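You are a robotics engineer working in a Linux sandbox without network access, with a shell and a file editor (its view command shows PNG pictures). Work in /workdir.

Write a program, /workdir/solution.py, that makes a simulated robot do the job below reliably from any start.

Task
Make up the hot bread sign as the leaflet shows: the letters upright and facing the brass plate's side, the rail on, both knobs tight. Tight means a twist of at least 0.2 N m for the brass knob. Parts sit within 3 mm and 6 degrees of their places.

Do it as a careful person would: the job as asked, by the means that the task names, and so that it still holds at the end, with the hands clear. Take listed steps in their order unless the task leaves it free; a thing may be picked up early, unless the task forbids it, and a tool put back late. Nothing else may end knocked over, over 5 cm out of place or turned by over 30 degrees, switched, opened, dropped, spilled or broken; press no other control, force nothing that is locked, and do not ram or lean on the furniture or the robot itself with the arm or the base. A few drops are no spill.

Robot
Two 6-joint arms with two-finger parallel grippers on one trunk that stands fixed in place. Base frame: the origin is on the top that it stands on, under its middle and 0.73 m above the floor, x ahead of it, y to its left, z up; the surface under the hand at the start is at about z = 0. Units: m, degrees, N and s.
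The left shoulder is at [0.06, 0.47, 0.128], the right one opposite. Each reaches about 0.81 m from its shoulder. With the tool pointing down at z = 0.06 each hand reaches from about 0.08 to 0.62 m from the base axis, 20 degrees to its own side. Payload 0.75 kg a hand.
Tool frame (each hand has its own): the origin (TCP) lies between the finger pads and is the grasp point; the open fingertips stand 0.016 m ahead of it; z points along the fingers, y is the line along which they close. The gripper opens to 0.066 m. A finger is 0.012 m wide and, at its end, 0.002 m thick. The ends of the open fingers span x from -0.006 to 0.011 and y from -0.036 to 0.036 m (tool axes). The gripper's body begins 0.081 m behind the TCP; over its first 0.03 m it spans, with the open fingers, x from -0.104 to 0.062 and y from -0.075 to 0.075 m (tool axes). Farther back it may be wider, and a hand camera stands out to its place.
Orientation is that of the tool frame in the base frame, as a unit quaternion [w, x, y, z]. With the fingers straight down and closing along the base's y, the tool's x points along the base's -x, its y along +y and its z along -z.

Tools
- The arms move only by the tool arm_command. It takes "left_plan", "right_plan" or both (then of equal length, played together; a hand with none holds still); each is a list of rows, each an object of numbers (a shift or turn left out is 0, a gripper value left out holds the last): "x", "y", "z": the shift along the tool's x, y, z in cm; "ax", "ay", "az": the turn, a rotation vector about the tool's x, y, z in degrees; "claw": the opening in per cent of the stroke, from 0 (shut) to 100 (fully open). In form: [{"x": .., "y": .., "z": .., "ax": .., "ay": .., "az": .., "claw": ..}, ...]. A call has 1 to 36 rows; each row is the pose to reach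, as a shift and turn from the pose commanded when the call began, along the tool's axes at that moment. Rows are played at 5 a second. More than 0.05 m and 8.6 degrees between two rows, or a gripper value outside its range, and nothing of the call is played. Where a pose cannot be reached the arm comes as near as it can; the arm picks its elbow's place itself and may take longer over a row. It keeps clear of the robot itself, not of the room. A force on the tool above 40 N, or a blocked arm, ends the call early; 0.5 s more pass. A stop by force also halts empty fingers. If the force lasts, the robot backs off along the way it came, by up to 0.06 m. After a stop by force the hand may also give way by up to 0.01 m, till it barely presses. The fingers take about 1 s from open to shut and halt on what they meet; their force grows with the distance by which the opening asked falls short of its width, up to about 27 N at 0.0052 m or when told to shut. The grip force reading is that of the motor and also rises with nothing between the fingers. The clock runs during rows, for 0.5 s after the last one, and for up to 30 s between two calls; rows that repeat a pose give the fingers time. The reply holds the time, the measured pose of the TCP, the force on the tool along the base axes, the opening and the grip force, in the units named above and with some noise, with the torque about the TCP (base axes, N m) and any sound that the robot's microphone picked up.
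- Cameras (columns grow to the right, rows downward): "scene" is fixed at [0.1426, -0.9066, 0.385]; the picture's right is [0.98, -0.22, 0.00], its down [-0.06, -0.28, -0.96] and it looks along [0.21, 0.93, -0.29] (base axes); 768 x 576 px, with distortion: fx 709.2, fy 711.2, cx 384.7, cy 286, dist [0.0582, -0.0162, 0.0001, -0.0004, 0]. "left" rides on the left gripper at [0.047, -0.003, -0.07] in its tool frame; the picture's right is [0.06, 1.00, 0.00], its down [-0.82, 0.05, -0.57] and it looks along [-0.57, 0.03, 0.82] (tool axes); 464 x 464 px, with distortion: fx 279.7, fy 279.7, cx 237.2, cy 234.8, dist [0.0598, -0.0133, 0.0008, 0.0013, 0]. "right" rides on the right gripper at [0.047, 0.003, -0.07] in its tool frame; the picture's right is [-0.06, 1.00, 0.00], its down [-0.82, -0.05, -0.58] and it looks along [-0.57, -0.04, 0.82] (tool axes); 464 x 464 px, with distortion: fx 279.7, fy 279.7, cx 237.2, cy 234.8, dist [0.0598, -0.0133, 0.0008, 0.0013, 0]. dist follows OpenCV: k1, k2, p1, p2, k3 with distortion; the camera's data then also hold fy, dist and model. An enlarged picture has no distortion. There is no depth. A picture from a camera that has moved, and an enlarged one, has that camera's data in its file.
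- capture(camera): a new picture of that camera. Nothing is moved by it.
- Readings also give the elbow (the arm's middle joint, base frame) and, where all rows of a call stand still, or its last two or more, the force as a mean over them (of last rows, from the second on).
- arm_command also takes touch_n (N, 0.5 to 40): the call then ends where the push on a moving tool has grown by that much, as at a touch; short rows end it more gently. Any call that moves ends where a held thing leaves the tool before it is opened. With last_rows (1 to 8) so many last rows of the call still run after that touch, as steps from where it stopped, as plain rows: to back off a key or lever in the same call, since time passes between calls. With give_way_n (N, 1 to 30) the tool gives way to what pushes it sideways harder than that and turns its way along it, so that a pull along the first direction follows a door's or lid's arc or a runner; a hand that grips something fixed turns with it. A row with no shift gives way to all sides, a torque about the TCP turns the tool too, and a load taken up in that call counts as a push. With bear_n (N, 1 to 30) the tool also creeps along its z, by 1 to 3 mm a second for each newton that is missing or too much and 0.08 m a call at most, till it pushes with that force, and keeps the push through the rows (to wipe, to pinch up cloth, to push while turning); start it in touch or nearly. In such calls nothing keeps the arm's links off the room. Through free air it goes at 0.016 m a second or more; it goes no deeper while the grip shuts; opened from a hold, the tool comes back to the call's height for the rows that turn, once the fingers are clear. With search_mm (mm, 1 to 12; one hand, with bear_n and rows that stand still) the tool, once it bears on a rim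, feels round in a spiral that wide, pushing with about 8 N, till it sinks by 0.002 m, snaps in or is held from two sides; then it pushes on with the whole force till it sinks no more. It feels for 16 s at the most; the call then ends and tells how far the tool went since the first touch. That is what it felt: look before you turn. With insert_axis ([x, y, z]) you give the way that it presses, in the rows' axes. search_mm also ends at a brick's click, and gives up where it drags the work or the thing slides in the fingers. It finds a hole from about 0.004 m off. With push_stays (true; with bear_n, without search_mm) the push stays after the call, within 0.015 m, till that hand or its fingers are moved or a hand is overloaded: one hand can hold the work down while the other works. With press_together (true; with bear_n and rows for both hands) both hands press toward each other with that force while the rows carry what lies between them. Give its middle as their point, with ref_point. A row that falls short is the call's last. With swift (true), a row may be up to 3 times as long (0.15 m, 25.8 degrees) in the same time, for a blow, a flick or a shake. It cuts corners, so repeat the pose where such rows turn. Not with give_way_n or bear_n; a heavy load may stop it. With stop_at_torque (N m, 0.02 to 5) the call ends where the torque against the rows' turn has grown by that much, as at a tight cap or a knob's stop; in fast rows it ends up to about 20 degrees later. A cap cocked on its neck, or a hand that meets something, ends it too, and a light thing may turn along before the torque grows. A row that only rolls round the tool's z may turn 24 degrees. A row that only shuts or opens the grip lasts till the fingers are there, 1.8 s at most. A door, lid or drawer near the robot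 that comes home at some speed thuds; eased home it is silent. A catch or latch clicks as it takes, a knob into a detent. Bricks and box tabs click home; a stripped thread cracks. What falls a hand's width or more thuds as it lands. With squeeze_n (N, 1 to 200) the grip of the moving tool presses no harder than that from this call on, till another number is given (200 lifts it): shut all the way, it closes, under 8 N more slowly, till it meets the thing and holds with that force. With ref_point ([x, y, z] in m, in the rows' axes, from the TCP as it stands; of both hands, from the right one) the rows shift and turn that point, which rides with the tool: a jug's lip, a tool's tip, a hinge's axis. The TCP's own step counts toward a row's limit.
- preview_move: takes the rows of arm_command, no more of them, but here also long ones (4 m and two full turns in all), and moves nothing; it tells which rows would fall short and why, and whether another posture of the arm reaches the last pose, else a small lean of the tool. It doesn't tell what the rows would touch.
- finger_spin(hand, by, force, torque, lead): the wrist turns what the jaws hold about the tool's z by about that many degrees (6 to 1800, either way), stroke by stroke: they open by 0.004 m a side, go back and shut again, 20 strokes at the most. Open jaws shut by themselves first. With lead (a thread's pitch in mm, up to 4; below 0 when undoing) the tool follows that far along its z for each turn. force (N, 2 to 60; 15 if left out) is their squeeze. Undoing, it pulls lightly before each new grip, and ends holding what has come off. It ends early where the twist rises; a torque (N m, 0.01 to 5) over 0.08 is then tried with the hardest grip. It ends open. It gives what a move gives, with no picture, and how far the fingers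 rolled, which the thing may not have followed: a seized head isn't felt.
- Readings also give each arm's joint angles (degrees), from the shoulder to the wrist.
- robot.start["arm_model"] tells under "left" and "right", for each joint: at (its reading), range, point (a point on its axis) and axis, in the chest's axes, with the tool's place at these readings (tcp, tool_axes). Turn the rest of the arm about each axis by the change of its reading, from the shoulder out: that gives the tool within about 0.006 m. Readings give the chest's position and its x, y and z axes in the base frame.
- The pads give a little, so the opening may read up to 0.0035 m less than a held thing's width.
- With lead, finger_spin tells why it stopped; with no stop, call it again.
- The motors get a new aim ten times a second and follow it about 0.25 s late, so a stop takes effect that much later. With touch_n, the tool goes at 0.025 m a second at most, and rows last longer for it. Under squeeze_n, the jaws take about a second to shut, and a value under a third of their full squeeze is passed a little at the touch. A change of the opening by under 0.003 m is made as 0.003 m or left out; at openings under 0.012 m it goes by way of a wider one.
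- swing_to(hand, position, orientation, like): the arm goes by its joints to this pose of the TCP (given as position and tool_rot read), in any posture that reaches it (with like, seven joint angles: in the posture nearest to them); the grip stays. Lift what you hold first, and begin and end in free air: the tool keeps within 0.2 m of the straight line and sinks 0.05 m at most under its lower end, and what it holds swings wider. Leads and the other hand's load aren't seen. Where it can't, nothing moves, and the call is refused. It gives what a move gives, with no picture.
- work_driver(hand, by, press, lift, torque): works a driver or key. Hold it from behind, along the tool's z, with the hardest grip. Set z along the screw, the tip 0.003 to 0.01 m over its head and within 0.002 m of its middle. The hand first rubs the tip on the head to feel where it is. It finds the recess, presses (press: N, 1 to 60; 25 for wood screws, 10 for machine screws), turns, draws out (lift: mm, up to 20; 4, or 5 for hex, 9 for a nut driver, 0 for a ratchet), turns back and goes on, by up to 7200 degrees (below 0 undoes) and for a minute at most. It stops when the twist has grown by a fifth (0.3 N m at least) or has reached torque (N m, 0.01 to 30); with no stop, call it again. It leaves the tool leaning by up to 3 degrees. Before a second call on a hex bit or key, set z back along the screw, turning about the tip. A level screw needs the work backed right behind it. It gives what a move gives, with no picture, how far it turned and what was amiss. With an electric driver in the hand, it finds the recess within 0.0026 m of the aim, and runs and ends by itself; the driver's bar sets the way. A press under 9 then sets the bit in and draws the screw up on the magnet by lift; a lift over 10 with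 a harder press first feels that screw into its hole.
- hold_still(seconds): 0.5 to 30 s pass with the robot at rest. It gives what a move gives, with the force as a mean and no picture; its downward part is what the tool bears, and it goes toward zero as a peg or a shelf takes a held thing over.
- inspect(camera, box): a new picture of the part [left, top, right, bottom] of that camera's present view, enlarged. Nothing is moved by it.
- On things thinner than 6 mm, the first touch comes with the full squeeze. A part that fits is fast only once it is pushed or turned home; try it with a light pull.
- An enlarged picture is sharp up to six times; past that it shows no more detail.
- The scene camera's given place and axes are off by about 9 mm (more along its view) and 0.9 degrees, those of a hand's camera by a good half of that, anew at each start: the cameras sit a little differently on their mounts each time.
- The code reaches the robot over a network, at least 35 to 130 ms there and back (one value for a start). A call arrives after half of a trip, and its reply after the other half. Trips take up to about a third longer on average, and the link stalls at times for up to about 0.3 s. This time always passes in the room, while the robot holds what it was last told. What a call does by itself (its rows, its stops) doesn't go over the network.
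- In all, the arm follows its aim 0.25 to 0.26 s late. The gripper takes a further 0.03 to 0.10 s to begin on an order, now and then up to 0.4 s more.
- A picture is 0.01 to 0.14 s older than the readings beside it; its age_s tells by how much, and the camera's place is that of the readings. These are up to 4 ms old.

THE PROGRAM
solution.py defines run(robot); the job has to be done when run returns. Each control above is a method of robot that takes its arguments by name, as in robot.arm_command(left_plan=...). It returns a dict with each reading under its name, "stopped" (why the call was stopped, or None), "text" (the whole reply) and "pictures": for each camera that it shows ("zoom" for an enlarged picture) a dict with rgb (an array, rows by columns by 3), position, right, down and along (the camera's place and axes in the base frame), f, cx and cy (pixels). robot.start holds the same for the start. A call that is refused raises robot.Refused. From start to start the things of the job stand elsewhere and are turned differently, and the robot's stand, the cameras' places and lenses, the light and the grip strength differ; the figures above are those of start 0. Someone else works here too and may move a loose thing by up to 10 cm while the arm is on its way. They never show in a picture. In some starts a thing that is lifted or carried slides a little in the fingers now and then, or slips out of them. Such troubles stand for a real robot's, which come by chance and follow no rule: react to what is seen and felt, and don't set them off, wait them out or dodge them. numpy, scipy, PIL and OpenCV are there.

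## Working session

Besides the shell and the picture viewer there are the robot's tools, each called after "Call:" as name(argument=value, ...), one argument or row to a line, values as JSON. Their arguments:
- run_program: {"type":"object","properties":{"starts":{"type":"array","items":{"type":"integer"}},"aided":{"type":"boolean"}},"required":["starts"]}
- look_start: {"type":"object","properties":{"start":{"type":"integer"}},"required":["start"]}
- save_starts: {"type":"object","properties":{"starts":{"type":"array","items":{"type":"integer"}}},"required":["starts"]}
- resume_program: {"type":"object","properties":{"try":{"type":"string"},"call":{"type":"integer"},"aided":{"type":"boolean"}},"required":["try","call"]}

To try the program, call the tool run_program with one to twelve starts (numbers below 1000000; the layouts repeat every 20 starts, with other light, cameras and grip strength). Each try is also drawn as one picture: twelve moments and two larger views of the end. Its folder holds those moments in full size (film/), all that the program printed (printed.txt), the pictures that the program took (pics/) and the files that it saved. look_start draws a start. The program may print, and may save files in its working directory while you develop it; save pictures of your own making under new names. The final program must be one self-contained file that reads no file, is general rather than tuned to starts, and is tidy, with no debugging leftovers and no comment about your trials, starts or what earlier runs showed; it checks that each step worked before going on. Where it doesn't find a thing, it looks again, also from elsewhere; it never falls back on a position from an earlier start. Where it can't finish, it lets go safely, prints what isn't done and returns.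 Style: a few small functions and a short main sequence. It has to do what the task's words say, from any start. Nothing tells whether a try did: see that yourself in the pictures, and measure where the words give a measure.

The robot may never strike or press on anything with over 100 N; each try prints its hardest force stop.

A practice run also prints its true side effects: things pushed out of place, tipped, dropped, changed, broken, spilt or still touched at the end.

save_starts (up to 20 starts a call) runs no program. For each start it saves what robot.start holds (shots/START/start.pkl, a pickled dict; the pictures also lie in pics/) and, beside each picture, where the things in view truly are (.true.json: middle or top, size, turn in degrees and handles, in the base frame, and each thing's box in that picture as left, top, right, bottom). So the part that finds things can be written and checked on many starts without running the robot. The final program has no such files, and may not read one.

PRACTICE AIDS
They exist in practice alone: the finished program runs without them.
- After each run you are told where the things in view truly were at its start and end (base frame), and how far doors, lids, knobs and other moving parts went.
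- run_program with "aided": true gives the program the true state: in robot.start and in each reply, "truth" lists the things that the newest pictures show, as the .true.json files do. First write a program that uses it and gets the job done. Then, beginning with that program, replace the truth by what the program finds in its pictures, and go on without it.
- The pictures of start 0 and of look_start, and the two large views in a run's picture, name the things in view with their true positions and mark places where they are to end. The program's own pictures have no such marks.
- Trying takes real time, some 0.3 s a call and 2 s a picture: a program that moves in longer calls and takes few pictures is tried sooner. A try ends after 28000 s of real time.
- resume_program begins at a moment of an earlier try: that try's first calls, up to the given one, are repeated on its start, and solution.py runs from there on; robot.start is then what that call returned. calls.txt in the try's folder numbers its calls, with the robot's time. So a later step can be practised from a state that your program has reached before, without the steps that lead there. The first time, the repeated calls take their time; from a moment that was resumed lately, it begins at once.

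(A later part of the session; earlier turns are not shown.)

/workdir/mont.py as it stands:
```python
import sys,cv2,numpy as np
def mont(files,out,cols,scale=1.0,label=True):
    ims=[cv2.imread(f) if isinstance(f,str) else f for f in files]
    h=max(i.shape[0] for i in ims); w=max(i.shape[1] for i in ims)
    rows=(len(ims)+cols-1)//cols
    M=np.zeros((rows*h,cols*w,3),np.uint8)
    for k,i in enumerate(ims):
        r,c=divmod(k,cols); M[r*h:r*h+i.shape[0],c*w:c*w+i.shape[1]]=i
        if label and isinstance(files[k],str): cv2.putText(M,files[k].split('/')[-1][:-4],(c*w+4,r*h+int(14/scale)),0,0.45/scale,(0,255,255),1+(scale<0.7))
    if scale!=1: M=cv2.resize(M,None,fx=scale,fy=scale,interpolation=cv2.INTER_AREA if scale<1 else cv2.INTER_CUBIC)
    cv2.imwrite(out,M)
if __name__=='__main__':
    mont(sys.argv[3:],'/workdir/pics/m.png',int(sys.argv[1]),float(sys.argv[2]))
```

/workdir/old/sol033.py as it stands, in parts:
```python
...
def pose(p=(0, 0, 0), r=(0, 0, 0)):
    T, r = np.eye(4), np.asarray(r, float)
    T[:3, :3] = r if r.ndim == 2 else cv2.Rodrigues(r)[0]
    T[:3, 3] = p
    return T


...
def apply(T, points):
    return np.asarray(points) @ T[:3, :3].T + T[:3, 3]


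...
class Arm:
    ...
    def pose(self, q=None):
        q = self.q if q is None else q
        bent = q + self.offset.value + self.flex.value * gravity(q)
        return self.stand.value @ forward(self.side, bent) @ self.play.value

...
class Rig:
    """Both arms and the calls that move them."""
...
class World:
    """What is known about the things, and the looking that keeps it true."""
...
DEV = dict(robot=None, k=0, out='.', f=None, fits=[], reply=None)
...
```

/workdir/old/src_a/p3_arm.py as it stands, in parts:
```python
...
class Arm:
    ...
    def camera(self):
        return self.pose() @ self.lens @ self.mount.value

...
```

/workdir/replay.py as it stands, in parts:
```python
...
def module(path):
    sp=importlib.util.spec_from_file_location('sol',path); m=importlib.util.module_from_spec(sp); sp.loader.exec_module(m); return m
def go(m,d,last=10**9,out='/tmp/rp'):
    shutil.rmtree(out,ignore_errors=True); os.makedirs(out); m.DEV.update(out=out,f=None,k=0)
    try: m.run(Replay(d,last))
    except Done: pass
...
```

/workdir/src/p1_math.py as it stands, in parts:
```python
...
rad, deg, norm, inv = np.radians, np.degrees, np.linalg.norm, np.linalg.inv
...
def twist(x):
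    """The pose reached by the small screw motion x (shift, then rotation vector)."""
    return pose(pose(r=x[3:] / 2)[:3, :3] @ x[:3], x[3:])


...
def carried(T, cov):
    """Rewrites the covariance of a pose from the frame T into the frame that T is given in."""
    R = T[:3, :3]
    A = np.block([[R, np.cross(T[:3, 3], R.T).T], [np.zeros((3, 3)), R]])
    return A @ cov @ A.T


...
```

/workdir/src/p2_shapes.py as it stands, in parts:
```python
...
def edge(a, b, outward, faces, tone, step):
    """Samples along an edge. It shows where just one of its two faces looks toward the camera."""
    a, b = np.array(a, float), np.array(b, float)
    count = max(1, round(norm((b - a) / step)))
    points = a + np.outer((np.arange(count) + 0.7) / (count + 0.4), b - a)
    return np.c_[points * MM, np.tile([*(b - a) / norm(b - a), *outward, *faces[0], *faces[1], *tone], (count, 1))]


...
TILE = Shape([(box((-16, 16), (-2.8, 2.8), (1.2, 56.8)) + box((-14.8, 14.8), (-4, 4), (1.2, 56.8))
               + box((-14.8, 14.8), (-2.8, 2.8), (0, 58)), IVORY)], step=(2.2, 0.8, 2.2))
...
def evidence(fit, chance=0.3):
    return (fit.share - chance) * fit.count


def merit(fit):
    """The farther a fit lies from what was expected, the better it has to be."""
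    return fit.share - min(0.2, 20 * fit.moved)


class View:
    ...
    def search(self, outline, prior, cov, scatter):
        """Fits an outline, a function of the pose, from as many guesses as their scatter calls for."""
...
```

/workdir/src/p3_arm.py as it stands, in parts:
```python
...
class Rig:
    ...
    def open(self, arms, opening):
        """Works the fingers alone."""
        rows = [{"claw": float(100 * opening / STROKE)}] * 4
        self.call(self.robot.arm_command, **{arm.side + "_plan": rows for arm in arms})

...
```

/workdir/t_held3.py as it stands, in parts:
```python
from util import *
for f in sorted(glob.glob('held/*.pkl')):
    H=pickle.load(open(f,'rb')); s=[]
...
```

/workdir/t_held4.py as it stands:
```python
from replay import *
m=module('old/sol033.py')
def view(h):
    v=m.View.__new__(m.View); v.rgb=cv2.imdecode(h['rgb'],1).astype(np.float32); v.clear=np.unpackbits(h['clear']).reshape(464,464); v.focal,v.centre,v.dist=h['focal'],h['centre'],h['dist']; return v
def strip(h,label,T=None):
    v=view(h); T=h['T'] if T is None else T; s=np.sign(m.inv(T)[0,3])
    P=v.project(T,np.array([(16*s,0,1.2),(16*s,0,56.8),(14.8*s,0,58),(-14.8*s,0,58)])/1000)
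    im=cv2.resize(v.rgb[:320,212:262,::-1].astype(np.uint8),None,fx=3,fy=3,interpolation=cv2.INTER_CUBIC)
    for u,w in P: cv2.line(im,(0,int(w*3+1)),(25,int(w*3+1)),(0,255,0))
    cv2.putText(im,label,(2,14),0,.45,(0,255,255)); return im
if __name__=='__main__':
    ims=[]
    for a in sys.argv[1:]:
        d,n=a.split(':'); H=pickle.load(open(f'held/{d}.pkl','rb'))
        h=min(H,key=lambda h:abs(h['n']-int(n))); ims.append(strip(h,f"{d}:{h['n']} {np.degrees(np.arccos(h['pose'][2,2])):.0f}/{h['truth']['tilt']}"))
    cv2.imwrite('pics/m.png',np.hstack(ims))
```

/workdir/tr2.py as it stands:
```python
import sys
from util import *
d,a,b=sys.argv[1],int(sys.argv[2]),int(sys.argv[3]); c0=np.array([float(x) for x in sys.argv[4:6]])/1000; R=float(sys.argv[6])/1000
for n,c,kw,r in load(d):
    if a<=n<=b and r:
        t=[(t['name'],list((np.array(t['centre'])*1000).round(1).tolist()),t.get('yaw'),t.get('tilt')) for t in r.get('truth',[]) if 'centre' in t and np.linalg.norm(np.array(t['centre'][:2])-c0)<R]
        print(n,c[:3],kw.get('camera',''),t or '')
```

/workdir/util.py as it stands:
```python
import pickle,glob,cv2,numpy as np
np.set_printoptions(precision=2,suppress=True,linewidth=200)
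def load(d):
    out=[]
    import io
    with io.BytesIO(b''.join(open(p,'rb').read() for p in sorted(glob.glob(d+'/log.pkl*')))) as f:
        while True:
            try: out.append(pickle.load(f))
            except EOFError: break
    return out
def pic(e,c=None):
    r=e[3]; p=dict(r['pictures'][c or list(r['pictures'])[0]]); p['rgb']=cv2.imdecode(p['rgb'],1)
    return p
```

View /workdir/pics/m.png

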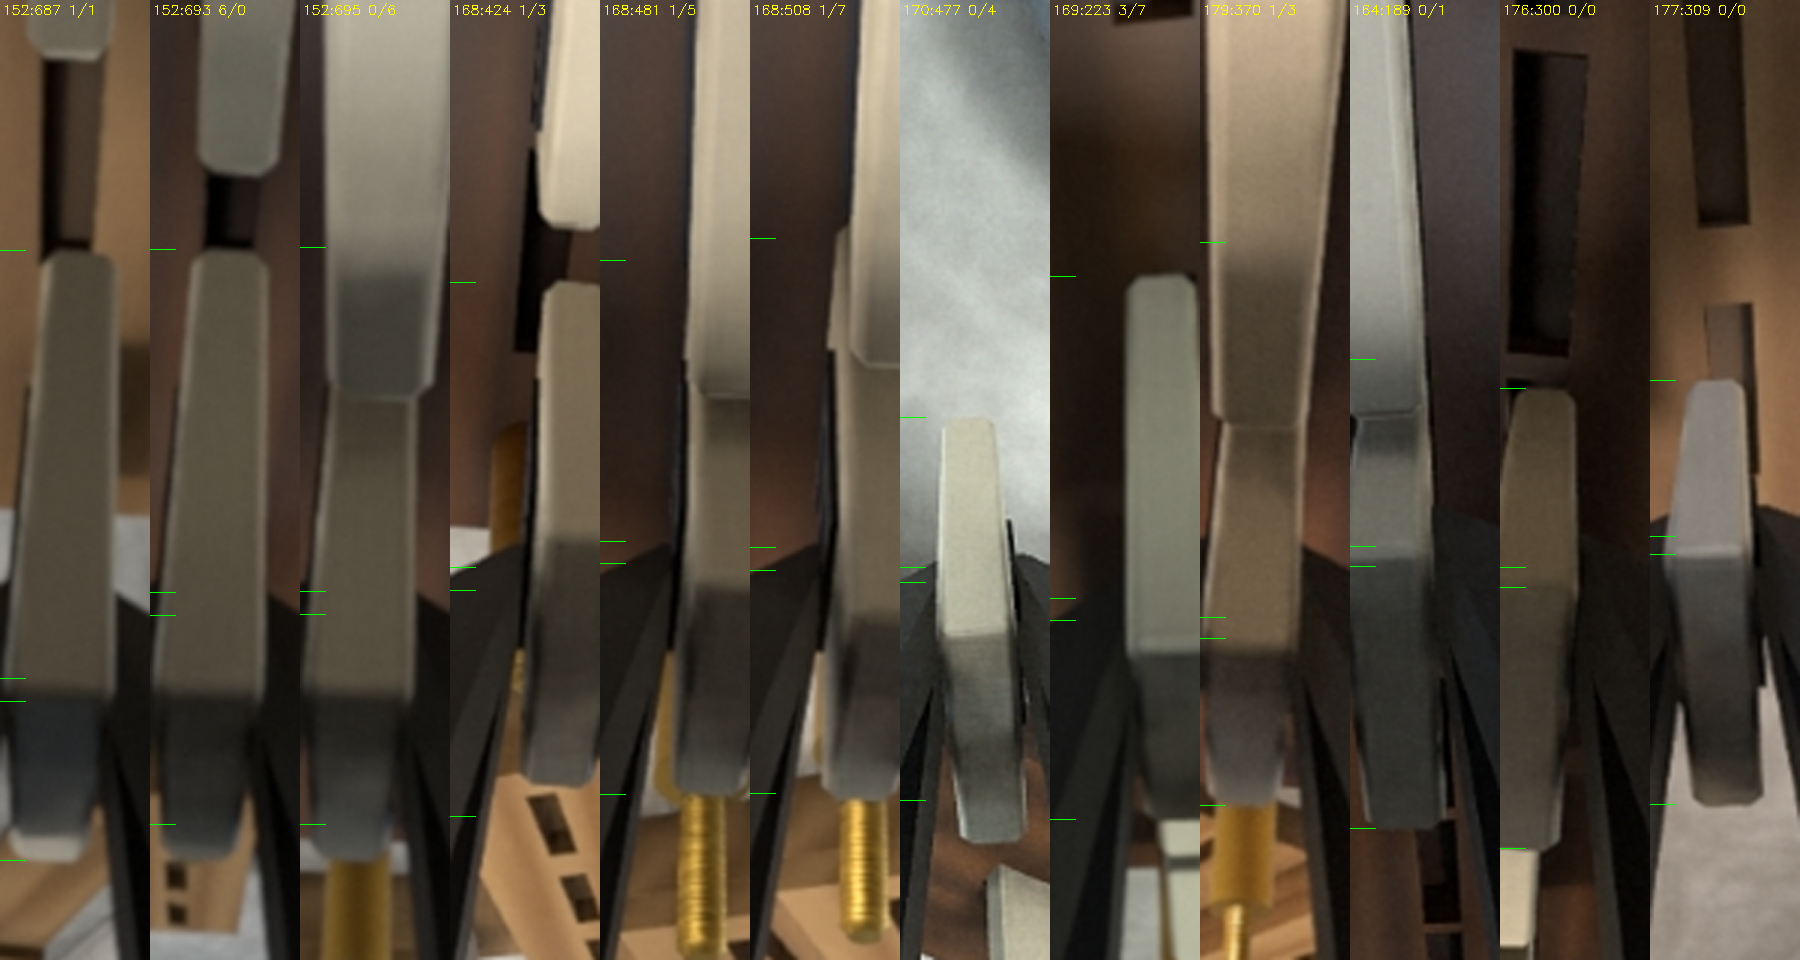

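```bash
cd /workdir && export OMP_NUM_THREADS=1 OPENBLAS_NUM_THREADS=1; cat > t_held5.py <<'E'
from t_held4 import *
from numpy.linalg import inv,norm
MM=.001
def edges(step=0.5,x=15.05,z=57.75,far=True):
    E=m.TILE.edges.copy()
    top=(E[:,2]>57.9*MM)&(abs(E[:,4])>.9)
    if far: E[top,15:21]=(.5,.3,.2,-.5,-.3,-.2)
    if step: E=np.vstack([E]+[m.edge((s*x,-2.6,z),(s*x,2.6,z),(-s,0,1),((s,0,0),(0,0,0)),m.PAPER,step) for s in(-1,1)])
    return E
def outl(E):
    def f(T):
        eye=inv(T)[:3,3]; a,b=(((eye-E[:,:3])*E[:,k]).sum(1)>0 for k in(m.FACE_A,m.FACE_B)); return E[a!=b]
    return f
def sees(h,prior,E,thr=.85,gain=.08):
    v=view(h); cov=h['cov']; fit=v.search(outl(E),prior,cov,cov); w=0
    if fit.count and fit.share<thr:
        c2=cov+m.carried(h['prior']@inv(h['g0']),m.SLIPPED); wide=v.search(outl(E),prior,c2,c2)
        if m.merit(wide)>max(m.merit(fit),.5)+gain and m.evidence(wide)>m.evidence(fit)+5: fit=wide; w=1
    return (m.twist(fit.x)@prior if m.merit(fit)>=.5 else prior),fit,w
def evaluate(E,show=True,**k):
    errs=[];ims=[];sh=[]
    for f in sorted(glob.glob('held/*.pkl')):
        H=pickle.load(open(f,'rb')); s=[]; last=None
        for h in H:
            prior=h['prior']
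            if last is not None and np.allclose(last['g'],h['g0'],atol=4e-3) and norm(last['g'][:3,3]-h['g0'][:3,3])<3e-4: prior=prior@inv(last['T'])@T
            T,fit,w=sees(h,prior,E,**k); last=h; sh.append(fit.share)
            est=np.degrees(np.arccos((h['pose']@inv(h['T'])@T)[2,2]))
            if h['truth']:
                errs.append(est-h['truth']['tilt'])
                if abs(errs[-1])>1.6 or fit.share<.75:
                    s.append(f"{h['n']}:{est:.1f}/{h['truth']['tilt']}({fit.share:.2f}{'w'*w})"); ims.append(strip(h,f[5:8]+s[-1],T))
        if show: print(f,*s)
    errs=np.array(errs); print('rms',errs.std().round(2),(abs(errs)>1.6).sum(),(abs(errs)>3).sum(),len(errs),'share',np.percentile(sh,[1,5,25,50]))
    if ims: cv2.imwrite('pics/m.png',np.hstack(ims[:12]))
if __name__=='__main__':
    evaluate(edges(0,far=False),False); evaluate(edges(.5,far=False),False); evaluate(edges(.5))
E
time python3 t_held5.py
```

```text
rms 1.95 37 20 520 share [0.56 0.65 0.88 0.94]
rms 0.66 8 3 520 share [0.6  0.67 0.89 0.94]
held/123.pkl 204:0.6/1(0.70) 258:1.3/1(0.64) 383:0.9/0(0.67) 413:0.7/0(0.64) 442:2.0/2(0.66)
held/152.pkl 331:84.4/90(0.87) 337:89.6/95(0.91) 339:89.6/95(0.88) 499:0.4/1(0.70) 509:1.1/1(0.59) 519:1.6/1(0.64) 695:7.3/6(0.56)
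held/164.pkl 153:0.7/0(0.73) 181:0.3/1(0.67) 189:0.3/1(0.73) 252:0.5/0(0.65)
held/168.pkl 198:0.3/1(0.65) 256:0.7/0(0.65) 372:1.5/1(0.72) 397:0.4/1(0.69) 426:2.3/2(0.65) 430:0.4/2(0.64) 435:0.3/1(0.65) 440:1.5/0(0.66) 450:2.9/2(0.63) 460:2.1/2(0.67) 466:2.9/2(0.60) 471:3.0/3(0.63) 481:5.1/5(0.65) 488:5.8/6(0.64) 498:5.3/6(0.65) 508:6.5/7(0.60)
held/169.pkl 415:0.4/1(0.70)
held/170.pkl 348:0.0/0(0.62) 358:0.4/0(0.64)
held/171.pkl 218:0.9/0(0.74) 226:0.7/1(0.75) 235:0.6/1(0.71) 289:0.4/0(0.71) 425:1.0/0(0.72) 453:1.0/0(0.61) 459:0.7/0(0.61) 465:1.3/1(0.68) 496:0.9/0(0.62)
held/173.pkl
held/176.pkl 160:0.3/0(0.69) 170:0.6/0(0.67) 179:1.2/1(0.62) 209:0.6/0(0.53) 266:0.7/1(0.72)
held/177.pkl 215:0.5/1(0.61) 569:0.3/0(0.65) 599:0.7/0(0.73)
held/178.pkl 209:0.6/0(0.65) 219:0.9/0(0.63) 224:1.6/0(0.68) 369:1.5/1(0.52)
held/179.pkl 209:0.7/0(0.71) 355:0.5/1(0.53) 361:1.8/1(0.63) 370:2.9/3(0.64)
rms 0.63 4 3 520 share [0.6  0.65 0.89 0.94]
real	1m17.873s
user	1m17.687s
sys	0m0.113s
```

View /workdir/pics/m.png

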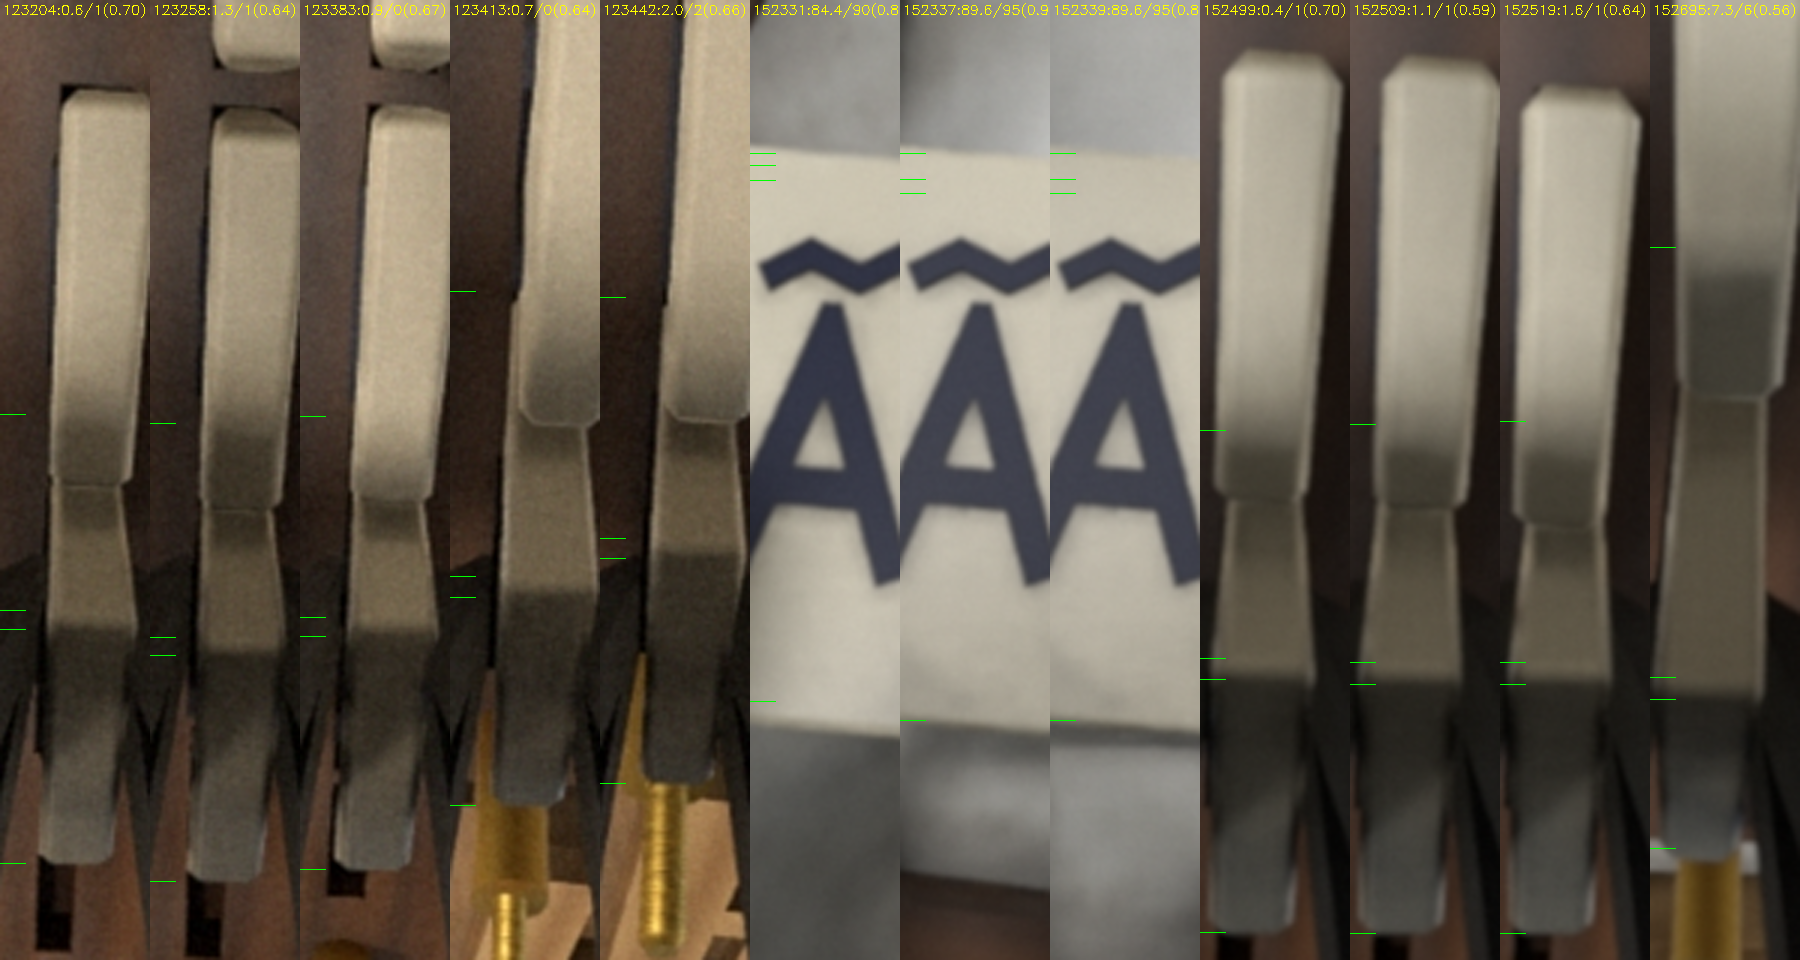

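```bash
cd /workdir && export OMP_NUM_THREADS=1 OPENBLAS_NUM_THREADS=1; cat > t_side.py <<'E'
from replay import *
m=module('old/sol033.py')
f1=m.Rig.follow
m.Rig.follow=lambda s,*a,**k: (m._follow if m.DEV['robot'].n<5 else f1)(s,*a,**k)
_s=m.World.sees
def sees(w,view,thing):
    r=_s(w,view,thing)
    if r and view.camera()[2,3]>.25:
        eye=m.apply(m.inv(w.base.pose()),view.camera()[:3,3])
        fits=[(t.letter,w.fit(view,t)[0]) for t in w.tiles if t.holder is w.base]
        if fits: print(view.n,thing.name,(eye*1000).round(),*[f"{l}:{f.share:.2f}/{f.count}" for l,f in fits])
    return r
m.World.sees=sees
d=sys.argv[1]; go(m,'runs/033_start'+d,int(sys.argv[2]),'/tmp/rp'+d)
E
(python3 t_side.py 152 800 > /tmp/a.txt & python3 t_side.py 177 460 > /tmp/b.txt; python3 t_side.py 168 560 >> /tmp/b.txt; wait); cat /tmp/a.txt /tmp/b.txt | cut -c1-200; grep -h "let go at" runs/03[03]*/dev.txt | grep -E "\[[-0-9.]+ [-0-9.]+ (18|19)\.[0-9]*\]"
```

```text
Setback: the arm fell short: None
214 letter rack [447.  -6. 257.] P:0.98/45
Setback: the tile is no longer where it was
243 base [  57. -102.  291.] P:0.00/0
254 base [-217. -159.  271.] P:1.00/16
260 base [ 241. -167.  273.] P:0.98/64
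264 base [132.  34. 273.] P:1.00/30
268 tile [148.  -5. 273.] P:0.00/0
272 tile [154.  -4. 273.] P:0.00/0
278 tile [ -31. -190.  261.] P:0.00/0
Setback: the tile is no longer where it was
287 base [-108.  -57.  294.] P:0.00/0
298 base [131. -64. 270.] P:0.00/0
304 base [-210.  -96.  272.] P:1.00/40
308 base [ -73. -284.  273.] P:0.88/62
312 tile [-283. -136.  271.] P:0.93/67
316 tile [-277. -135.  273.] P:0.93/67
320 tile [-114. -233.  273.] P:1.00/26
350 base [-244. -185.  272.] P:0.91/23
356 base [111. -81. 275.] P:1.00/12
362 base [-195.   16.  270.] P:1.00/46
366 tile [-134.  -42.  274.] P:0.00/0
370 tile [-137.  -32.  272.] P:0.00/0
374 tile [ -40. -232.  255.] P:0.95/52
Setback: the fingers do not hold the tile
407 base [118. -69. 274.] P:0.00/0
413 base [-225. -103.  272.] P:1.00/47
417 base [ -86. -294.  270.] P:0.90/62
421 tile [-187.  -57.  272.] P:1.00/35
425 tile [-187.  -64.  274.] P:1.00/32
429 tile [ -94. -133.  255.] P:0.00/0
448 tile [138. -74. 378.] P:0.76/38
450 tile [100. -74. 339.] P:0.94/65
479 tile [ -29. -159.  256.] P:0.00/0
570 letter rack [-429.  -69.  257.] P:0.65/43 O:0.91/45 Ã:0.64/45
614 letter rack [358. -67. 257.] Q:0.92/64 P:0.93/45 O:0.85/49 Ã:0.88/45
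647 letter rack [400.  -9. 255.] Q:1.00/45 U:1.00/64 P:1.00/45 O:1.00/49 Ã:1.00/45
711 letter rack [-488.  -23.  257.] Q:0.81/48 N:0.70/20 U:0.96/25 P:0.93/30 O:0.91/45 E:0.73/22 Ã:1.00/45
739 tile [  15. -216.  258.] Q:0.00/0 N:0.00/0 U:0.00/0 P:0.92/65 O:0.98/65 E:0.00/0 Ã:0.97/65
Setback: the arm fell short: stopped in row 4 (right hand): the force on the tool passed its limit at 41 N (the readings are from after the stop); the commanded pose is now the measured one
763 base [  57. -103.  294.] Q:1.00/38 N:0.59/64 U:1.00/31 P:1.00/17 O:1.00/54 E:1.00/71 Ã:1.00/20
793 base [-204. -156.  272.] Q:0.93/28 N:0.00/0 U:0.00/0 P:1.00/14 O:0.92/65 E:0.00/0 Ã:1.00/47
799 base [ 237. -163.  276.] Q:0.00/0 N:0.24/38 U:0.00/0 P:0.96/45 O:0.93/43 E:0.00/0 Ã:0.96/45
173 letter rack [412. -24. 275.] P:1.00/64
200 tile [ -6. -56. 268.] P:0.00/0
272 letter rack [-387.   49.  266.] P:0.95/42 O:0.96/45 Ã:0.93/46
302 letter rack [326. -90. 271.] P:0.84/45 O:0.93/27 Ã:0.70/37 Q:0.00/0
329 letter rack [366. -28. 271.] U:1.00/64 P:0.89/45 O:0.94/50 Ã:0.93/45 Q:0.87/45
Setback: the tile does not go in
432 base [-111.  -58.  303.] U:1.00/49 P:0.00/0 O:1.00/64 Ã:1.00/33 Q:1.00/64
Setback: the arm fell short: stopped in row 22 (right hand): the force on the tool passed its limit at 40 N (the readings are from after the stop) (hand on the other arm); the commanded pose is now th
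441 base [-116.  -61.  301.] U:0.94/49 P:0.00/0 O:1.00/64 Ã:1.00/36 Q:1.00/64
Setback: the arm fell short: stopped in row 5 (right hand): the force on the tool passed its limit at 46 N (the readings are from after the stop) (hand on the other arm); the commanded pose is now the
156 letter rack [444.  61. 255.] P:0.97/47
183 tile [  77. -114.  265.] P:0.00/0
214 letter rack [356.  30. 257.] P:0.91/45 Ã:0.87/64
241 tile [  77. -118.  265.] P:0.00/0 Ã:0.00/0
267 letter rack [-399.   21.  262.] P:0.00/0 O:0.00/0 Ã:0.00/0
357 letter rack [-431.   73.  263.] U:0.00/0 P:0.00/0 O:0.00/0 E:0.00/0 Ã:0.00/0 Q:0.00/0
382 letter rack [-492.   35.  252.] U:0.00/0 P:0.00/0 O:0.00/0 E:0.00/0 Ã:0.00/0 Q:0.00/0 N:0.00/0
411 letter rack [-461.  -16.  252.] U:0.00/0 P:0.00/0 O:0.00/0 E:0.00/0 Ã:0.00/0 Q:0.00/0 T:0.00/0 N:0.00/0
Setback: the tile does not go in
523 base [-61. -40. 298.] U:0.98/43 P:0.00/0 O:1.00/64 E:0.00/0 Ã:0.93/14 Q:0.48/46 T:0.00/0 N:0.00/0
548 base [261. -88. 270.] U:0.83/47 P:0.91/45 O:0.92/64 E:0.85/47 Ã:0.91/45 Q:0.88/46 T:1.00/65 N:0.96/48
554 base [-98. -88. 277.] U:0.98/50 P:0.00/0 O:1.00/21 E:0.96/49 Ã:0.00/0 Q:1.00/66 T:0.98/47 N:0.85/48
558 base [  7. 102. 278.] U:0.86/71 P:0.00/0 O:1.00/30 E:0.92/64 Ã:0.00/0 Q:0.94/64 T:0.94/51 N:0.92/64
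262 let go at [-82.3 -0.3 18.7] [0.1 0.2 -0. ] [(0.008, [4.1, 6.1, 16.1])]
446 let go at [156.2 0.1 18.2] [0.1 -0.4 0. ] [(0.008, [1.5, -5.7, 11.7])]
438 let go at [119.3 -0. 19.7] [0.3 0.2 0.1] [(0.008, [0.8, 2.3, 19.3])]
130 let go at [-19. -87. 1.7] [0.5 0.1 19.5] [(0.0133, [-0.7, -1.9, -5.5])]
185 let go at [-19.5 -87.9 0.3] [0.4 0.4 19.7] [(0.013, [-2.2, -4.8, -4.9])]
410 let go at [-17.3 -88.8 0.9] [0. 0. 19.6] [(0.013, [-0.9, 3.2, -4.2])]
469 let go at [-17.1 -88.2 1.4] [0. -0.2 19.9] [(0.013, [-1.2, 5.3, -6.2])]
```

```bash
cd /workdir && awk '$1>=300 && $1<=424' runs/033_start177/dev.txt | cut -c1-150; python3 tr2.py runs/033_start177 305 345 203 33 400 | grep -o "^[0-9]* [a-z]* \|('letter [^)]*)" | awk '/^[0-9]/{printf "\n%s",$0;next} {if(!($0 in s)){s[$0]=1;printf " %s",$0}}' | cut -c1-200
```

```text
302 r sees letter rack 0.99/212 d[-1. 1.1 0.3] [0.1 0.1 0. ] -> [185.5 -293.9 0.1] [-0. 0. -78.1]
304 r sees letter rack 0.98/137 d[-0.2 -0. -0.2] [0. 0.1 -0. ] -> [185.5 -293.8 0.1] [-0. 0. -78.1]
305 settle 1 [array([-0.29, 0.66, 0.47])]
309 r sees tile 0.98/71 d[-0.6 0.3 0.2] [-0.2 0.5 0. ] -> [-1.3 -0.3 50.3] [179.8 -0.5 -0. ]
314 r sees base 0.85/308 d[0.3 -0.2 -0.1] [-0. 0.1 0.2] -> [203. 32.9 0. ] [-0. 0. -82.9]
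315 r sees base 0.87/307 d[-0.1 0. -0. ] [-0. 0. 0.] -> [203. 33. 0.] [-0. 0. -82.9]
315 r sees tile 0.95/71 d[0.1 0.1 0.2] [0.1 0.1 0. ] -> [-1.2 -0.4 50. ] [180. -0.5 -0.1]
317 settle 2 [array([-0.02, -0.55, -0.72])]
318 r sees base 0.80/323 0.80/323 d[0.1 0.2 0.5] [-0.1 0. 0. ] -> [203.1 32.9 0. ] [-0. 0. -82.9]
318 r sees tile 0.93/71 d[0.1 0. 0.2] [0. 0.1 0.1] -> [-1.1 -0.4 49.9] [180. -0.6 -0.1]
319 settle 1 [array([-0.05, -0.33, -0.29])]
320 PUSH [(array([0.27, -0.9 , -1.9 ]), [-5.3, -15.0, 0.0])]
321 PUSH [(array([-0.44, -0.54, 1.74]), [2.2, 5.5, 12.4])]
321 let go at [10.6 -0.6 15.7] [-0. -0.1 0.1] [(0.0078, [2.2, 5.5, 12.4])]
324 r sees tile 0.98/77 d[0.2 0. 0.1] [0.1 0. 0. ] -> [11. 0. 16.1] [0. 0. 0.]
325 ROUTE tile E from [214.9 -287.7 26.1] [-0. 0. -78.1] stops 0 to [209. -13.8 16. ] [-0. 0. -82.9] {'right': '[1.3 -0. 50.5] [180. 0. -0.]'} 0.0
329 r sees letter rack 0.91/185 d[0.8 0.8 0.3] [0.1 -0. -0.1] -> [185.6 -293.9 0.1] [0. 0. -78.1]
331 r sees letter rack 0.90/165 d[-0.3 0.1 0. ] [-0. 0.1 -0.1] -> [185.6 -293.9 0.1] [-0. 0. -78.2]
332 settle 1 [array([0.15, 0.03, 0.17])]
336 r sees tile 0.96/71 d[-0.1 -0.2 0.5] [-0.4 0.5 0.3] -> [-1.3 0.2 50. ] [179.6 -0.5 -0.3]
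341 r sees base 0.86/402 d[-0.1 -0.3 0. ] [-0. 0.1 -0. ] -> [203. 32.8 0. ] [-0. 0. -82.9]
342 r sees base 0.86/409 d[0. 0. -0.] [-0. 0. 0.] -> [203. 32.8 0. ] [-0. 0. -82.9]
342 r sees tile 0.97/64 d[0.1 0. 0.1] [-0.1 0.1 -0.1] -> [-1.3 0.2 49.9] [179.4 -0.6 -0.2]
344 settle 2 [array([0.61, 0.29, 0.26])]
345 r sees base 0.86/431 d[-0.1 -0.3 0.2] [-0. 0.1 -0. ] -> [202.9 32.7 0. ] [-0. 0. -82.9]
345 r sees tile 1.00/61 d[-0. -0.1 -0.1] [-0. 0.2 0.3] -> [-1.3 0.3 50. ] [179.4 -0.8 -0.5]
347 settle 2 [array([-0.17, -0.12, -1.31])]
348 PUSH [(array([-0.61, -0.04, 4.44]), [1.2, 4.7, 14.2])]
351 settle 2 [array([-0.25, -0.1 , -1.4 ])]
352 r sees base 0.86/438 d[0.1 0. -0. ] [-0. -0. 0.] -> [202.9 32.7 0. ] [-0. 0. -82.9]
352 r sees tile 0.98/61 d[-0. 0. 0.1] [0.1 0.1 0.1] -> [-1.3 0.2 49.9] [179.5 -0.9 -0.6]
353 settle 1 [array([-0.16, -0.27, 0.07])]
354 PUSH [(array([-0.63, -0.1 , 4.53]), [2.6, 8.1, 17.9])]
356 settle 1 [array([0.17, 0.27, 1.73])]
357 r sees base 0.87/439 d[-0. -0.3 -0. ] [-0. 0. 0.] -> [202.7 32.7 0. ] [-0. 0. -82.9]
357 r sees tile 0.82/61 1.00/64 d[-0. 0. -0.2] [-0.5 -0.2 -1. ] -> [-1.3 0.2 50.1] [179. -0.7 0.5]
359 settle 2 [array([-0.09, -0.34, -0.01])]
360 PUSH [(array([-0.15, 0.72, 4.95]), [3.9, 7.5, 18.9])]
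362 settle 1 [array([-0.36, 0.45, 0.14])]
363 r sees base 0.84/390 0.84/390 d[0.1 0.2 0.4] [0. 0. -0.] -> [202.8 32.7 0. ] [-0. 0. -82.9]
363 r sees tile 1.00/64 d[-0.1 -0. -0.5] [-0.2 -0.4 0.1] -> [-1.5 0.2 50.6] [178.8 -0.3 0.3]
366 settle 3 [array([0.28, 0.12, -0.01])]
367 PUSH [(array([-0.8 , -0.36, 3.35]), [-2.6, -5.3, 7.6])]
370 settle 2 [array([-0.64, 0.25, 0.5 ])]
371 r sees base 0.82/402 0.82/402 d[0.3 -0.1 -0.2] [0. -0. 0.] -> [202.8 32.5 0. ] [-0. 0. -82.9]
371 r sees tile 1.00/65 d[-0. 0.1 -0.2] [0.1 -0.2 -0. ] -> [-1.5 0.2 50.8] [178.9 -0.1 0.3]
372 settle 1 [array([0.06, 0.34, -0.29])]
373 PUSH [(array([-0.09, 0.37, 3.21]), [-0.3, -5.0, 8.7])]
375 settle 1 [array([0.32, 0.7 , 0.62])]
376 r sees base 0.86/419 d[-0.2 0.1 -0.2] [-0. 0. 0.] -> [202.8 32.6 0. ] [-0. 0. -82.9]
376 r sees tile 0.93/64 d[0. -0. 0.1] [0. 0.1 0. ] -> [-1.5 0.2 50.7] [178.9 -0.2 0.3]
379 settle 3 [array([-0.25, 0.05, -0.94])]
380 PUSH [(array([-0.66, -0.8 , 3.66]), [-0.5, 0.7, 10.9])]
383 settle 2 [array([0.33, -0.09, 0.1 ])]
384 r sees base 0.83/379 0.83/379 d[-0.2 -0.1 0.1] [0. 0. -0.] -> [202.7 32.7 0. ] [-0. 0. -82.9]
384 r sees tile 0.91/64 d[0.1 -0. 0.2] [0.1 0.2 0. ] -> [-1.4 0.2 50.5] [179. -0.3 0.3]
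387 settle 3 [array([-0.08, 0.35, -0.17])]
388 PUSH [(array([0.24, 0.05, 3.83]), [-2.8, -9.1, 9.9])]
391 settle 2 [array([-0.08, 0.53, 0.37])]
392 r sees base 0.86/436 d[0.1 0.1 0.1] [-0. 0. 0.] -> [202.8 32.6 0. ] [-0. 0. -82.9]
392 r sees tile 1.00/64 d[-0. -0. -0.1] [-0.1 -0.1 0. ] -> [-1.4 0.2 50.6] [178.9 -0.2 0.3]
396 settle 4 [array([0.28, -0.27, 0.02])]
397 PUSH [(array([-0.29, -0.15, 4.06]), [0.7, 0.5, 11.3])]
399 settle 1 [array([-0.4 , -0.42, -0.25])]
400 r sees base 0.86/442 d[0.1 -0.1 -0.1] [0. 0. -0.] -> [202.7 32.6 0. ] [-0. 0. -82.9]
400 r sees tile 0.98/65 d[-0. 0. -0.2] [-0. -0.2 -0. ] -> [-1.4 0.2 50.8] [178.8 -0. 0.3]
403 settle 3 [array([0.1 , -0.13, 0.73])]
404 PUSH [(array([-1.06, 1.13, 4.88]), [4.9, 9.6, 18.2])]
406 settle 1 [array([0.05, 0.55, -0.07])]
407 r sees base 0.83/396 0.83/396 d[-0.3 0.1 0.3] [0. 0. -0.] -> [202.7 32.8 0. ] [-0. 0. -82.9]
407 r sees tile 0.94/65 d[0.3 -0.1 0.2] [0. -0.1 0. ] -> [-1.1 0.3 50.6] [178.9 0.1 0.3]
409 settle 2 [array([-0.07, -0.24, -0.69])]
410 PUSH [(array([-0.22, -0.34, 3.77]), [-0.6, -1.8, 10.0])]
413 settle 2 [array([0.03, 0.19, -0.18])]
414 r sees base 0.83/397 0.83/397 d[0.2 -0.2 -0.2] [-0. 0. 0.] -> [202.6 32.6 0. ] [-0. 0. -82.9]
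414 r sees tile 1.00/64 d[0. 0.1 -0.1] [-0. -0.2 -0.1] -> [-1.1 0.2 50.7] [178.8 0.3 0.4]
415 settle 1 [array([0.2 , 0.17, 0.15])]
416 PUSH [(array([-0.46, 1.08, 4.91]), [3.4, 5.3, 15.0])]
418 settle 1 [array([0.14, -0.65, 1.03])]
419 r sees base 0.81/400 0.81/400 d[-0.2 0.2 0.3] [0. 0. -0.] -> [202.7 32.7 0. ] [-0. 0. -82.9]
419 r sees tile 0.94/65 d[-0. -0. 0.1] [0. 0.1 0.1] -> [-1.1 0.2 50.6] [178.8 0.2 0.3]
422 settle 3 [array([0.07, -0.08, 0.25])]
423 PUSH [(array([0.32, -0.35, 4.46]), [-2.1, -5.4, 11.8])]
424 TROUBLE the tile does not go in

305 arm  ('letter e tile', [212.0, 414.0, 35.0], -105.0, 0) ('letter q tile', [200.0, 57.0, 45.0], -83.0, 1) ('letter t tile', [271.0, 399.0, 55.0], -105.0, 0) ('letter n tile', [259.0, 354.0, 55.0], 
306 arm  ('letter u tile', [148.0, -256.0, 35.0], -78.0, 0)
307 arm  ('letter u tile', [149.0, -255.0, 60.0], -78.0, 0)
308 arm  ('letter u tile', [149.0, -255.0, 95.0], -78.0, 0)
309 cap 
310 arm  ('letter u tile', [150.0, -255.0, 173.0], -78.0, 0)
311 arm  ('letter u tile', [200.0, 13.0, 170.0], -83.0, 0) ('letter a tile', [189.0, 325.0, 35.0], -105.0, 0)
312 swi  ('letter u tile', [200.0, 14.0, 169.0], -83.0, 0)
313 arm  ('letter u tile', [203.0, 20.0, 112.0], -83.0, 1)
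314 cap  ('letter u tile', [203.0, 20.0, 112.0], -82.0, 1)
315 cap 
316 arm  ('letter u tile', [205.0, 21.0, 62.0], -82.0, 1)
317 arm  ('letter u tile', [203.0, 21.0, 62.0], -82.0, 1)
318 cap 
319 arm  ('letter u tile', [204.0, 21.0, 59.0], -82.0, 0)
320 arm  ('letter q tile', [199.0, 57.0, 45.0], -83.0, 0) ('letter u tile', [204.0, 21.0, 50.0], -83.0, 1)
321 arm  ('letter u tile', [204.0, 21.0, 45.0], -82.0, 1)
322 arm  ('letter u tile', [204.0, 21.0, 45.0], -82.0, 0)
323 arm 
324 cap 
325 pre 
326 arm 
327 arm 
328 swi 
329 cap 
330 arm 
331 cap 
332 arm 
333 arm  ('letter e tile', [216.0, -288.0, 55.0], -78.0, 1)
334 arm  ('letter e tile', [217.0, -288.0, 82.0], -78.0, 1)
335 arm  ('letter e tile', [218.0, -287.0, 118.0], -79.0, 1)
336 cap 
337 arm  ('letter e tile', [218.0, -287.0, 175.0], -79.0, 1)
338 arm  ('letter e tile', [208.0, -15.0, 175.0], -83.0, 1)
339 swi  ('letter e tile', [209.0, -15.0, 175.0], -83.0, 1)
340 arm  ('letter e tile', [208.0, -14.0, 111.0], -83.0, 1)
341 cap 
342 cap 
343 arm  ('letter e tile', [208.0, -15.0, 62.0], -83.0, 1)
344 arm  ('letter e tile', [209.0, -15.0, 63.0], -83.0, 1)
345 cap 
```

```bash
cd /workdir && awk '$1>=460 && $1<=530' runs/033_start177/dev.txt | grep -v REPLY | cut -c1-150; python3 tr2.py runs/033_start177 343 424 208 -15 10 | grep -v cap | cut -c1-100 | awk 'NR%1==0' | head -50;  python3 tr2.py runs/033_start177 480 500 208 -15 10; python3 tr2.py runs/033_start177 343 343 203 33 10;  python3 mont.py 3 0.6 runs/033_start177/f345.jpg runs/033_start177/f363.jpg runs/033_start177/f419.jpg
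```

```text
460 settle 0 [array([0.24, -0.88, -0.54])]
461 r sees base 0.99/133 d[-0.2 -0.1 -0.3] [-0. 0.1 -0. ] -> [202.8 33.4 -0. ] [0. 0. -83.]
461 r sees tile 0.97/65 d[-0. 0.1 -0.1] [0.1 -0. -0. ] -> [-1.1 0.2 50.7] [179. 0.2 0.3]
462 settle 1 [array([0.21, 0.22, -1.01])]
463 r sees base 0.92/82 d[-0.4 -0.1 -0.2] [0. 0.1 0.1] -> [202.8 33.4 -0.1] [0. 0. -83.]
463 r sees tile 1.00/64 d[-0. 0. -0.1] [0. -0.1 0. ] -> [-1.1 0.2 50.8] [179. 0.3 0.3]
465 settle 2 [array([-0.05, 0.41, -0.84])]
466 PUSH [(array([-0.41, -0.05, 1.96]), [0.1, -2.8, 10.1])]
468 let go at [50.9 -89.8 1.2] [-0.1 0.3 -7.3] [(0.0128, [-0.8, -4.3, -5.5])]
471 r sees tile 0.97/98 d[-1.5 0.7 0.1] [0.2 -0. -0.5] -> [120.5 -28.9 0. ] [0.2 -0. -90.5]
475 recognise tile 1 True 0.77/98 [488. 636. 0.] [0. 0. 0.]
480 recognise tile 2 False 0.63/100 0.65/98 [488. 636. 0.] [0. 0. 0.]
480 recognise tile 1 False 0.73/99 [572. 640. 0.] [0. 0. 0.]
480 recognise tile 1 True 0.87/98 [376. 640. 0.] [0. 0. 0.]
483 recognise tile 2 False 0.82/98 0.57/98 [376. 640. 0.] [0. 0. 0.]
483 recognise tile 1 True 0.94/98 [120.5 -28.9 0. ] [0.2 -0. -90.5]
486 recognise tile 2 True 0.95/98 0.90/98 [121.7 -29.1 0.3] [2.5 -0.9 -88.8]
489 l sees base 0.88/555 d[0.4 0.8 -0.2] [-0. -0.1 -0.1] -> [203. 33.2 -0.1] [0. 0. -83.]
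495 r sees base 0.80/544 0.80/544 d[0.1 -0.1 0.3] [0. 0. -0.1] -> [202.9 33.1 -0.1] [0. 0. -83.1]
499 r sees base 0.85/569 0.85/569 d[-1.3 -0.5 0.2] [-0. 0.1 0.1] -> [202.9 33.2 -0.1] [0. 0. -83.]
500 recognise tile 3 True 0.98/98 0.97/98 0.88/99 [120.7 -29. -0.7] [0.1 -0.1 -90.8]
503 r sees tile 0.87/99 d[-0.4 -0.3 -0.1] [-0.2 0.3 0.2] -> [120.6 -28.9 -0.7] [-0.1 0.1 -90.7]
507 r sees tile 0.75/99 0.77/99 d[0.1 -0.9 0.2] [-0.1 0.2 0.2] -> [120.5 -28.8 -0.7] [-0.1 0.4 -90.5]
511 r sees tile 0.78/99 0.84/99 d[-0.2 -0.3 -0.2] [-0.1 0.1 0.1] -> [120.5 -28.8 -0.8] [-0.1 0.4 -90.4]
515 r sees tile 0.88/99 d[-0.8 -0.7 0.2] [-0.1 0. -0.1] -> [120.3 -28.8 -0.7] [-0.2 0.4 -90.5]
516 ROUTE tile E from [120.3 -28.8 -0.7] [-0.2 0.4 -90.5] stops 0 to [208.2 -14.3 15.9] [0. 0. -83.] {'right': '[-4.9 0. 51.5] [180. 12. -0.]'} 0.0
519 r sees tile 0.85/98 0.94/98 d[0.1 -0.3 -0. ] [0.2 -0.7 1.9] -> [120. -28.8 -0.7] [-0. -0.3 -88.6]
521 r sees tile 0.98/98 d[-0. -0.1 0.1] [-0. 0.2 -1.1] -> [120. -28.8 -0.7] [-0. -0.1 -89.7]
524 settle 3 [array([-0.44, 0.42, 0.56])]
528 r sees tile 0.75/71 0.76/76 d[0.2 -0.3 0.2] [-0.8 -0.5 -1. ] -> [15.6 0.3 49.1] [179.5 12.5 1. ]
343 arm  [('letter e tile', [208.0, -15.0, 62.0], -83.0, 1)]
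344 arm  [('letter e tile', [209.0, -15.0, 63.0], -83.0, 1)]
346 arm  [('letter e tile', [208.0, -14.0, 59.0], -84.0, 0)]
347 arm  [('letter e tile', [208.0, -14.0, 58.0], -84.0, 1)]
348 arm  [('letter e tile', [209.0, -14.0, 56.0], -84.0, 1)]
349 arm  [('letter e tile', [209.0, -14.0, 63.0], -84.0, 1)]
350 arm  [('letter e tile', [208.0, -15.0, 60.0], -84.0, 1)]
351 arm  [('letter e tile', [208.0, -14.0, 61.0], -84.0, 1)]
353 arm  [('letter e tile', [208.0, -15.0, 59.0], -84.0, 1)]
354 arm  [('letter e tile', [209.0, -14.0, 56.0], -84.0, 1)]
355 arm  [('letter e tile', [209.0, -14.0, 64.0], -84.0, 1)]
356 arm  [('letter e tile', [209.0, -13.0, 65.0], -84.0, 1)]
358 arm  [('letter e tile', [208.0, -13.0, 61.0], -83.0, 1)]
359 arm  [('letter e tile', [208.0, -13.0, 59.0], -83.0, 0)]
360 arm  [('letter e tile', [209.0, -13.0, 57.0], -83.0, 0)]
361 arm  [('letter e tile', [209.0, -13.0, 64.0], -83.0, 0)]
362 arm  [('letter e tile', [208.0, -16.0, 63.0], -83.0, 0)]
364 arm  [('letter e tile', [209.0, -16.0, 61.0], -83.0, 0)]
365 arm  [('letter e tile', [209.0, -17.0, 59.0], -83.0, 0)]
366 arm  [('letter e tile', [208.0, -17.0, 60.0], -83.0, 0)]
367 arm  [('letter e tile', [208.0, -16.0, 56.0], -83.0, 0)]
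368 arm  [('letter e tile', [208.0, -16.0, 65.0], -83.0, 0)]
369 arm  [('letter e tile', [206.0, -15.0, 65.0], -83.0, 0)]
370 arm  [('letter e tile', [207.0, -15.0, 64.0], -83.0, 0)]
372 arm  [('letter e tile', [207.0, -16.0, 59.0], -83.0, 0)]
373 arm  [('letter e tile', [207.0, -16.0, 56.0], -83.0, 0)]
374 arm  [('letter e tile', [207.0, -15.0, 65.0], -83.0, 0)]
375 arm  [('letter e tile', [210.0, -16.0, 64.0], -83.0, 0)]
377 arm  [('letter e tile', [209.0, -15.0, 59.0], -83.0, 0)]
378 arm  [('letter e tile', [209.0, -15.0, 61.0], -83.0, 0)]
379 arm  [('letter e tile', [209.0, -15.0, 59.0], -83.0, 0)]
380 arm  [('letter e tile', [209.0, -15.0, 56.0], -83.0, 0)]
381 arm  [('letter e tile', [209.0, -14.0, 64.0], -83.0, 0)]
382 arm  [('letter e tile', [207.0, -13.0, 65.0], -83.0, 0)]
383 arm  [('letter e tile', [207.0, -14.0, 64.0], -83.0, 0)]
385 arm  [('letter e tile', [207.0, -14.0, 58.0], -83.0, 0)]
386 arm  [('letter e tile', [207.0, -14.0, 61.0], -83.0, 0)]
387 arm  [('letter e tile', [207.0, -14.0, 59.0], -83.0, 0)]
388 arm  [('letter e tile', [207.0, -14.0, 56.0], -83.0, 0)]
389 arm  [('letter e tile', [207.0, -14.0, 63.0], -83.0, 0)]
390 arm  [('letter e tile', [209.0, -18.0, 61.0], -83.0, 1)]
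391 arm  [('letter e tile', [210.0, -16.0, 63.0], -83.0, 0)]
393 arm  [('letter e tile', [209.0, -16.0, 61.0], -83.0, 0)]
394 arm  [('letter e tile', [210.0, -16.0, 59.0], -83.0, 0)]
395 arm  [('letter e tile', [210.0, -17.0, 61.0], -83.0, 0)]
396 arm  [('letter e tile', [210.0, -17.0, 60.0], -83.0, 0)]
397 arm  [('letter e tile', [209.0, -16.0, 57.0], -83.0, 0)]
398 arm  [('letter e tile', [209.0, -16.0, 63.0], -83.0, 0)]
399 arm  [('letter e tile', [209.0, -13.0, 63.0], -83.0, 0)]
401 arm  [('letter e tile', [209.0, -14.0, 59.0], -83.0, 0)]
480 cap left 
481 arm  
482 swi  
483 cap left 
484 arm  
485 swi  
486 cap left 
487 arm  
488 swi  
489 cap left 
490 ins left 
491 arm  
492 swi  
493 arm  
494 swi  
495 cap right 
496 ins right 
497 arm  
498 swi  
499 cap right 
500 ins right 
343 arm  [('sign base', [203.0, 32.0, 48.0], -83.0, 0)]
```

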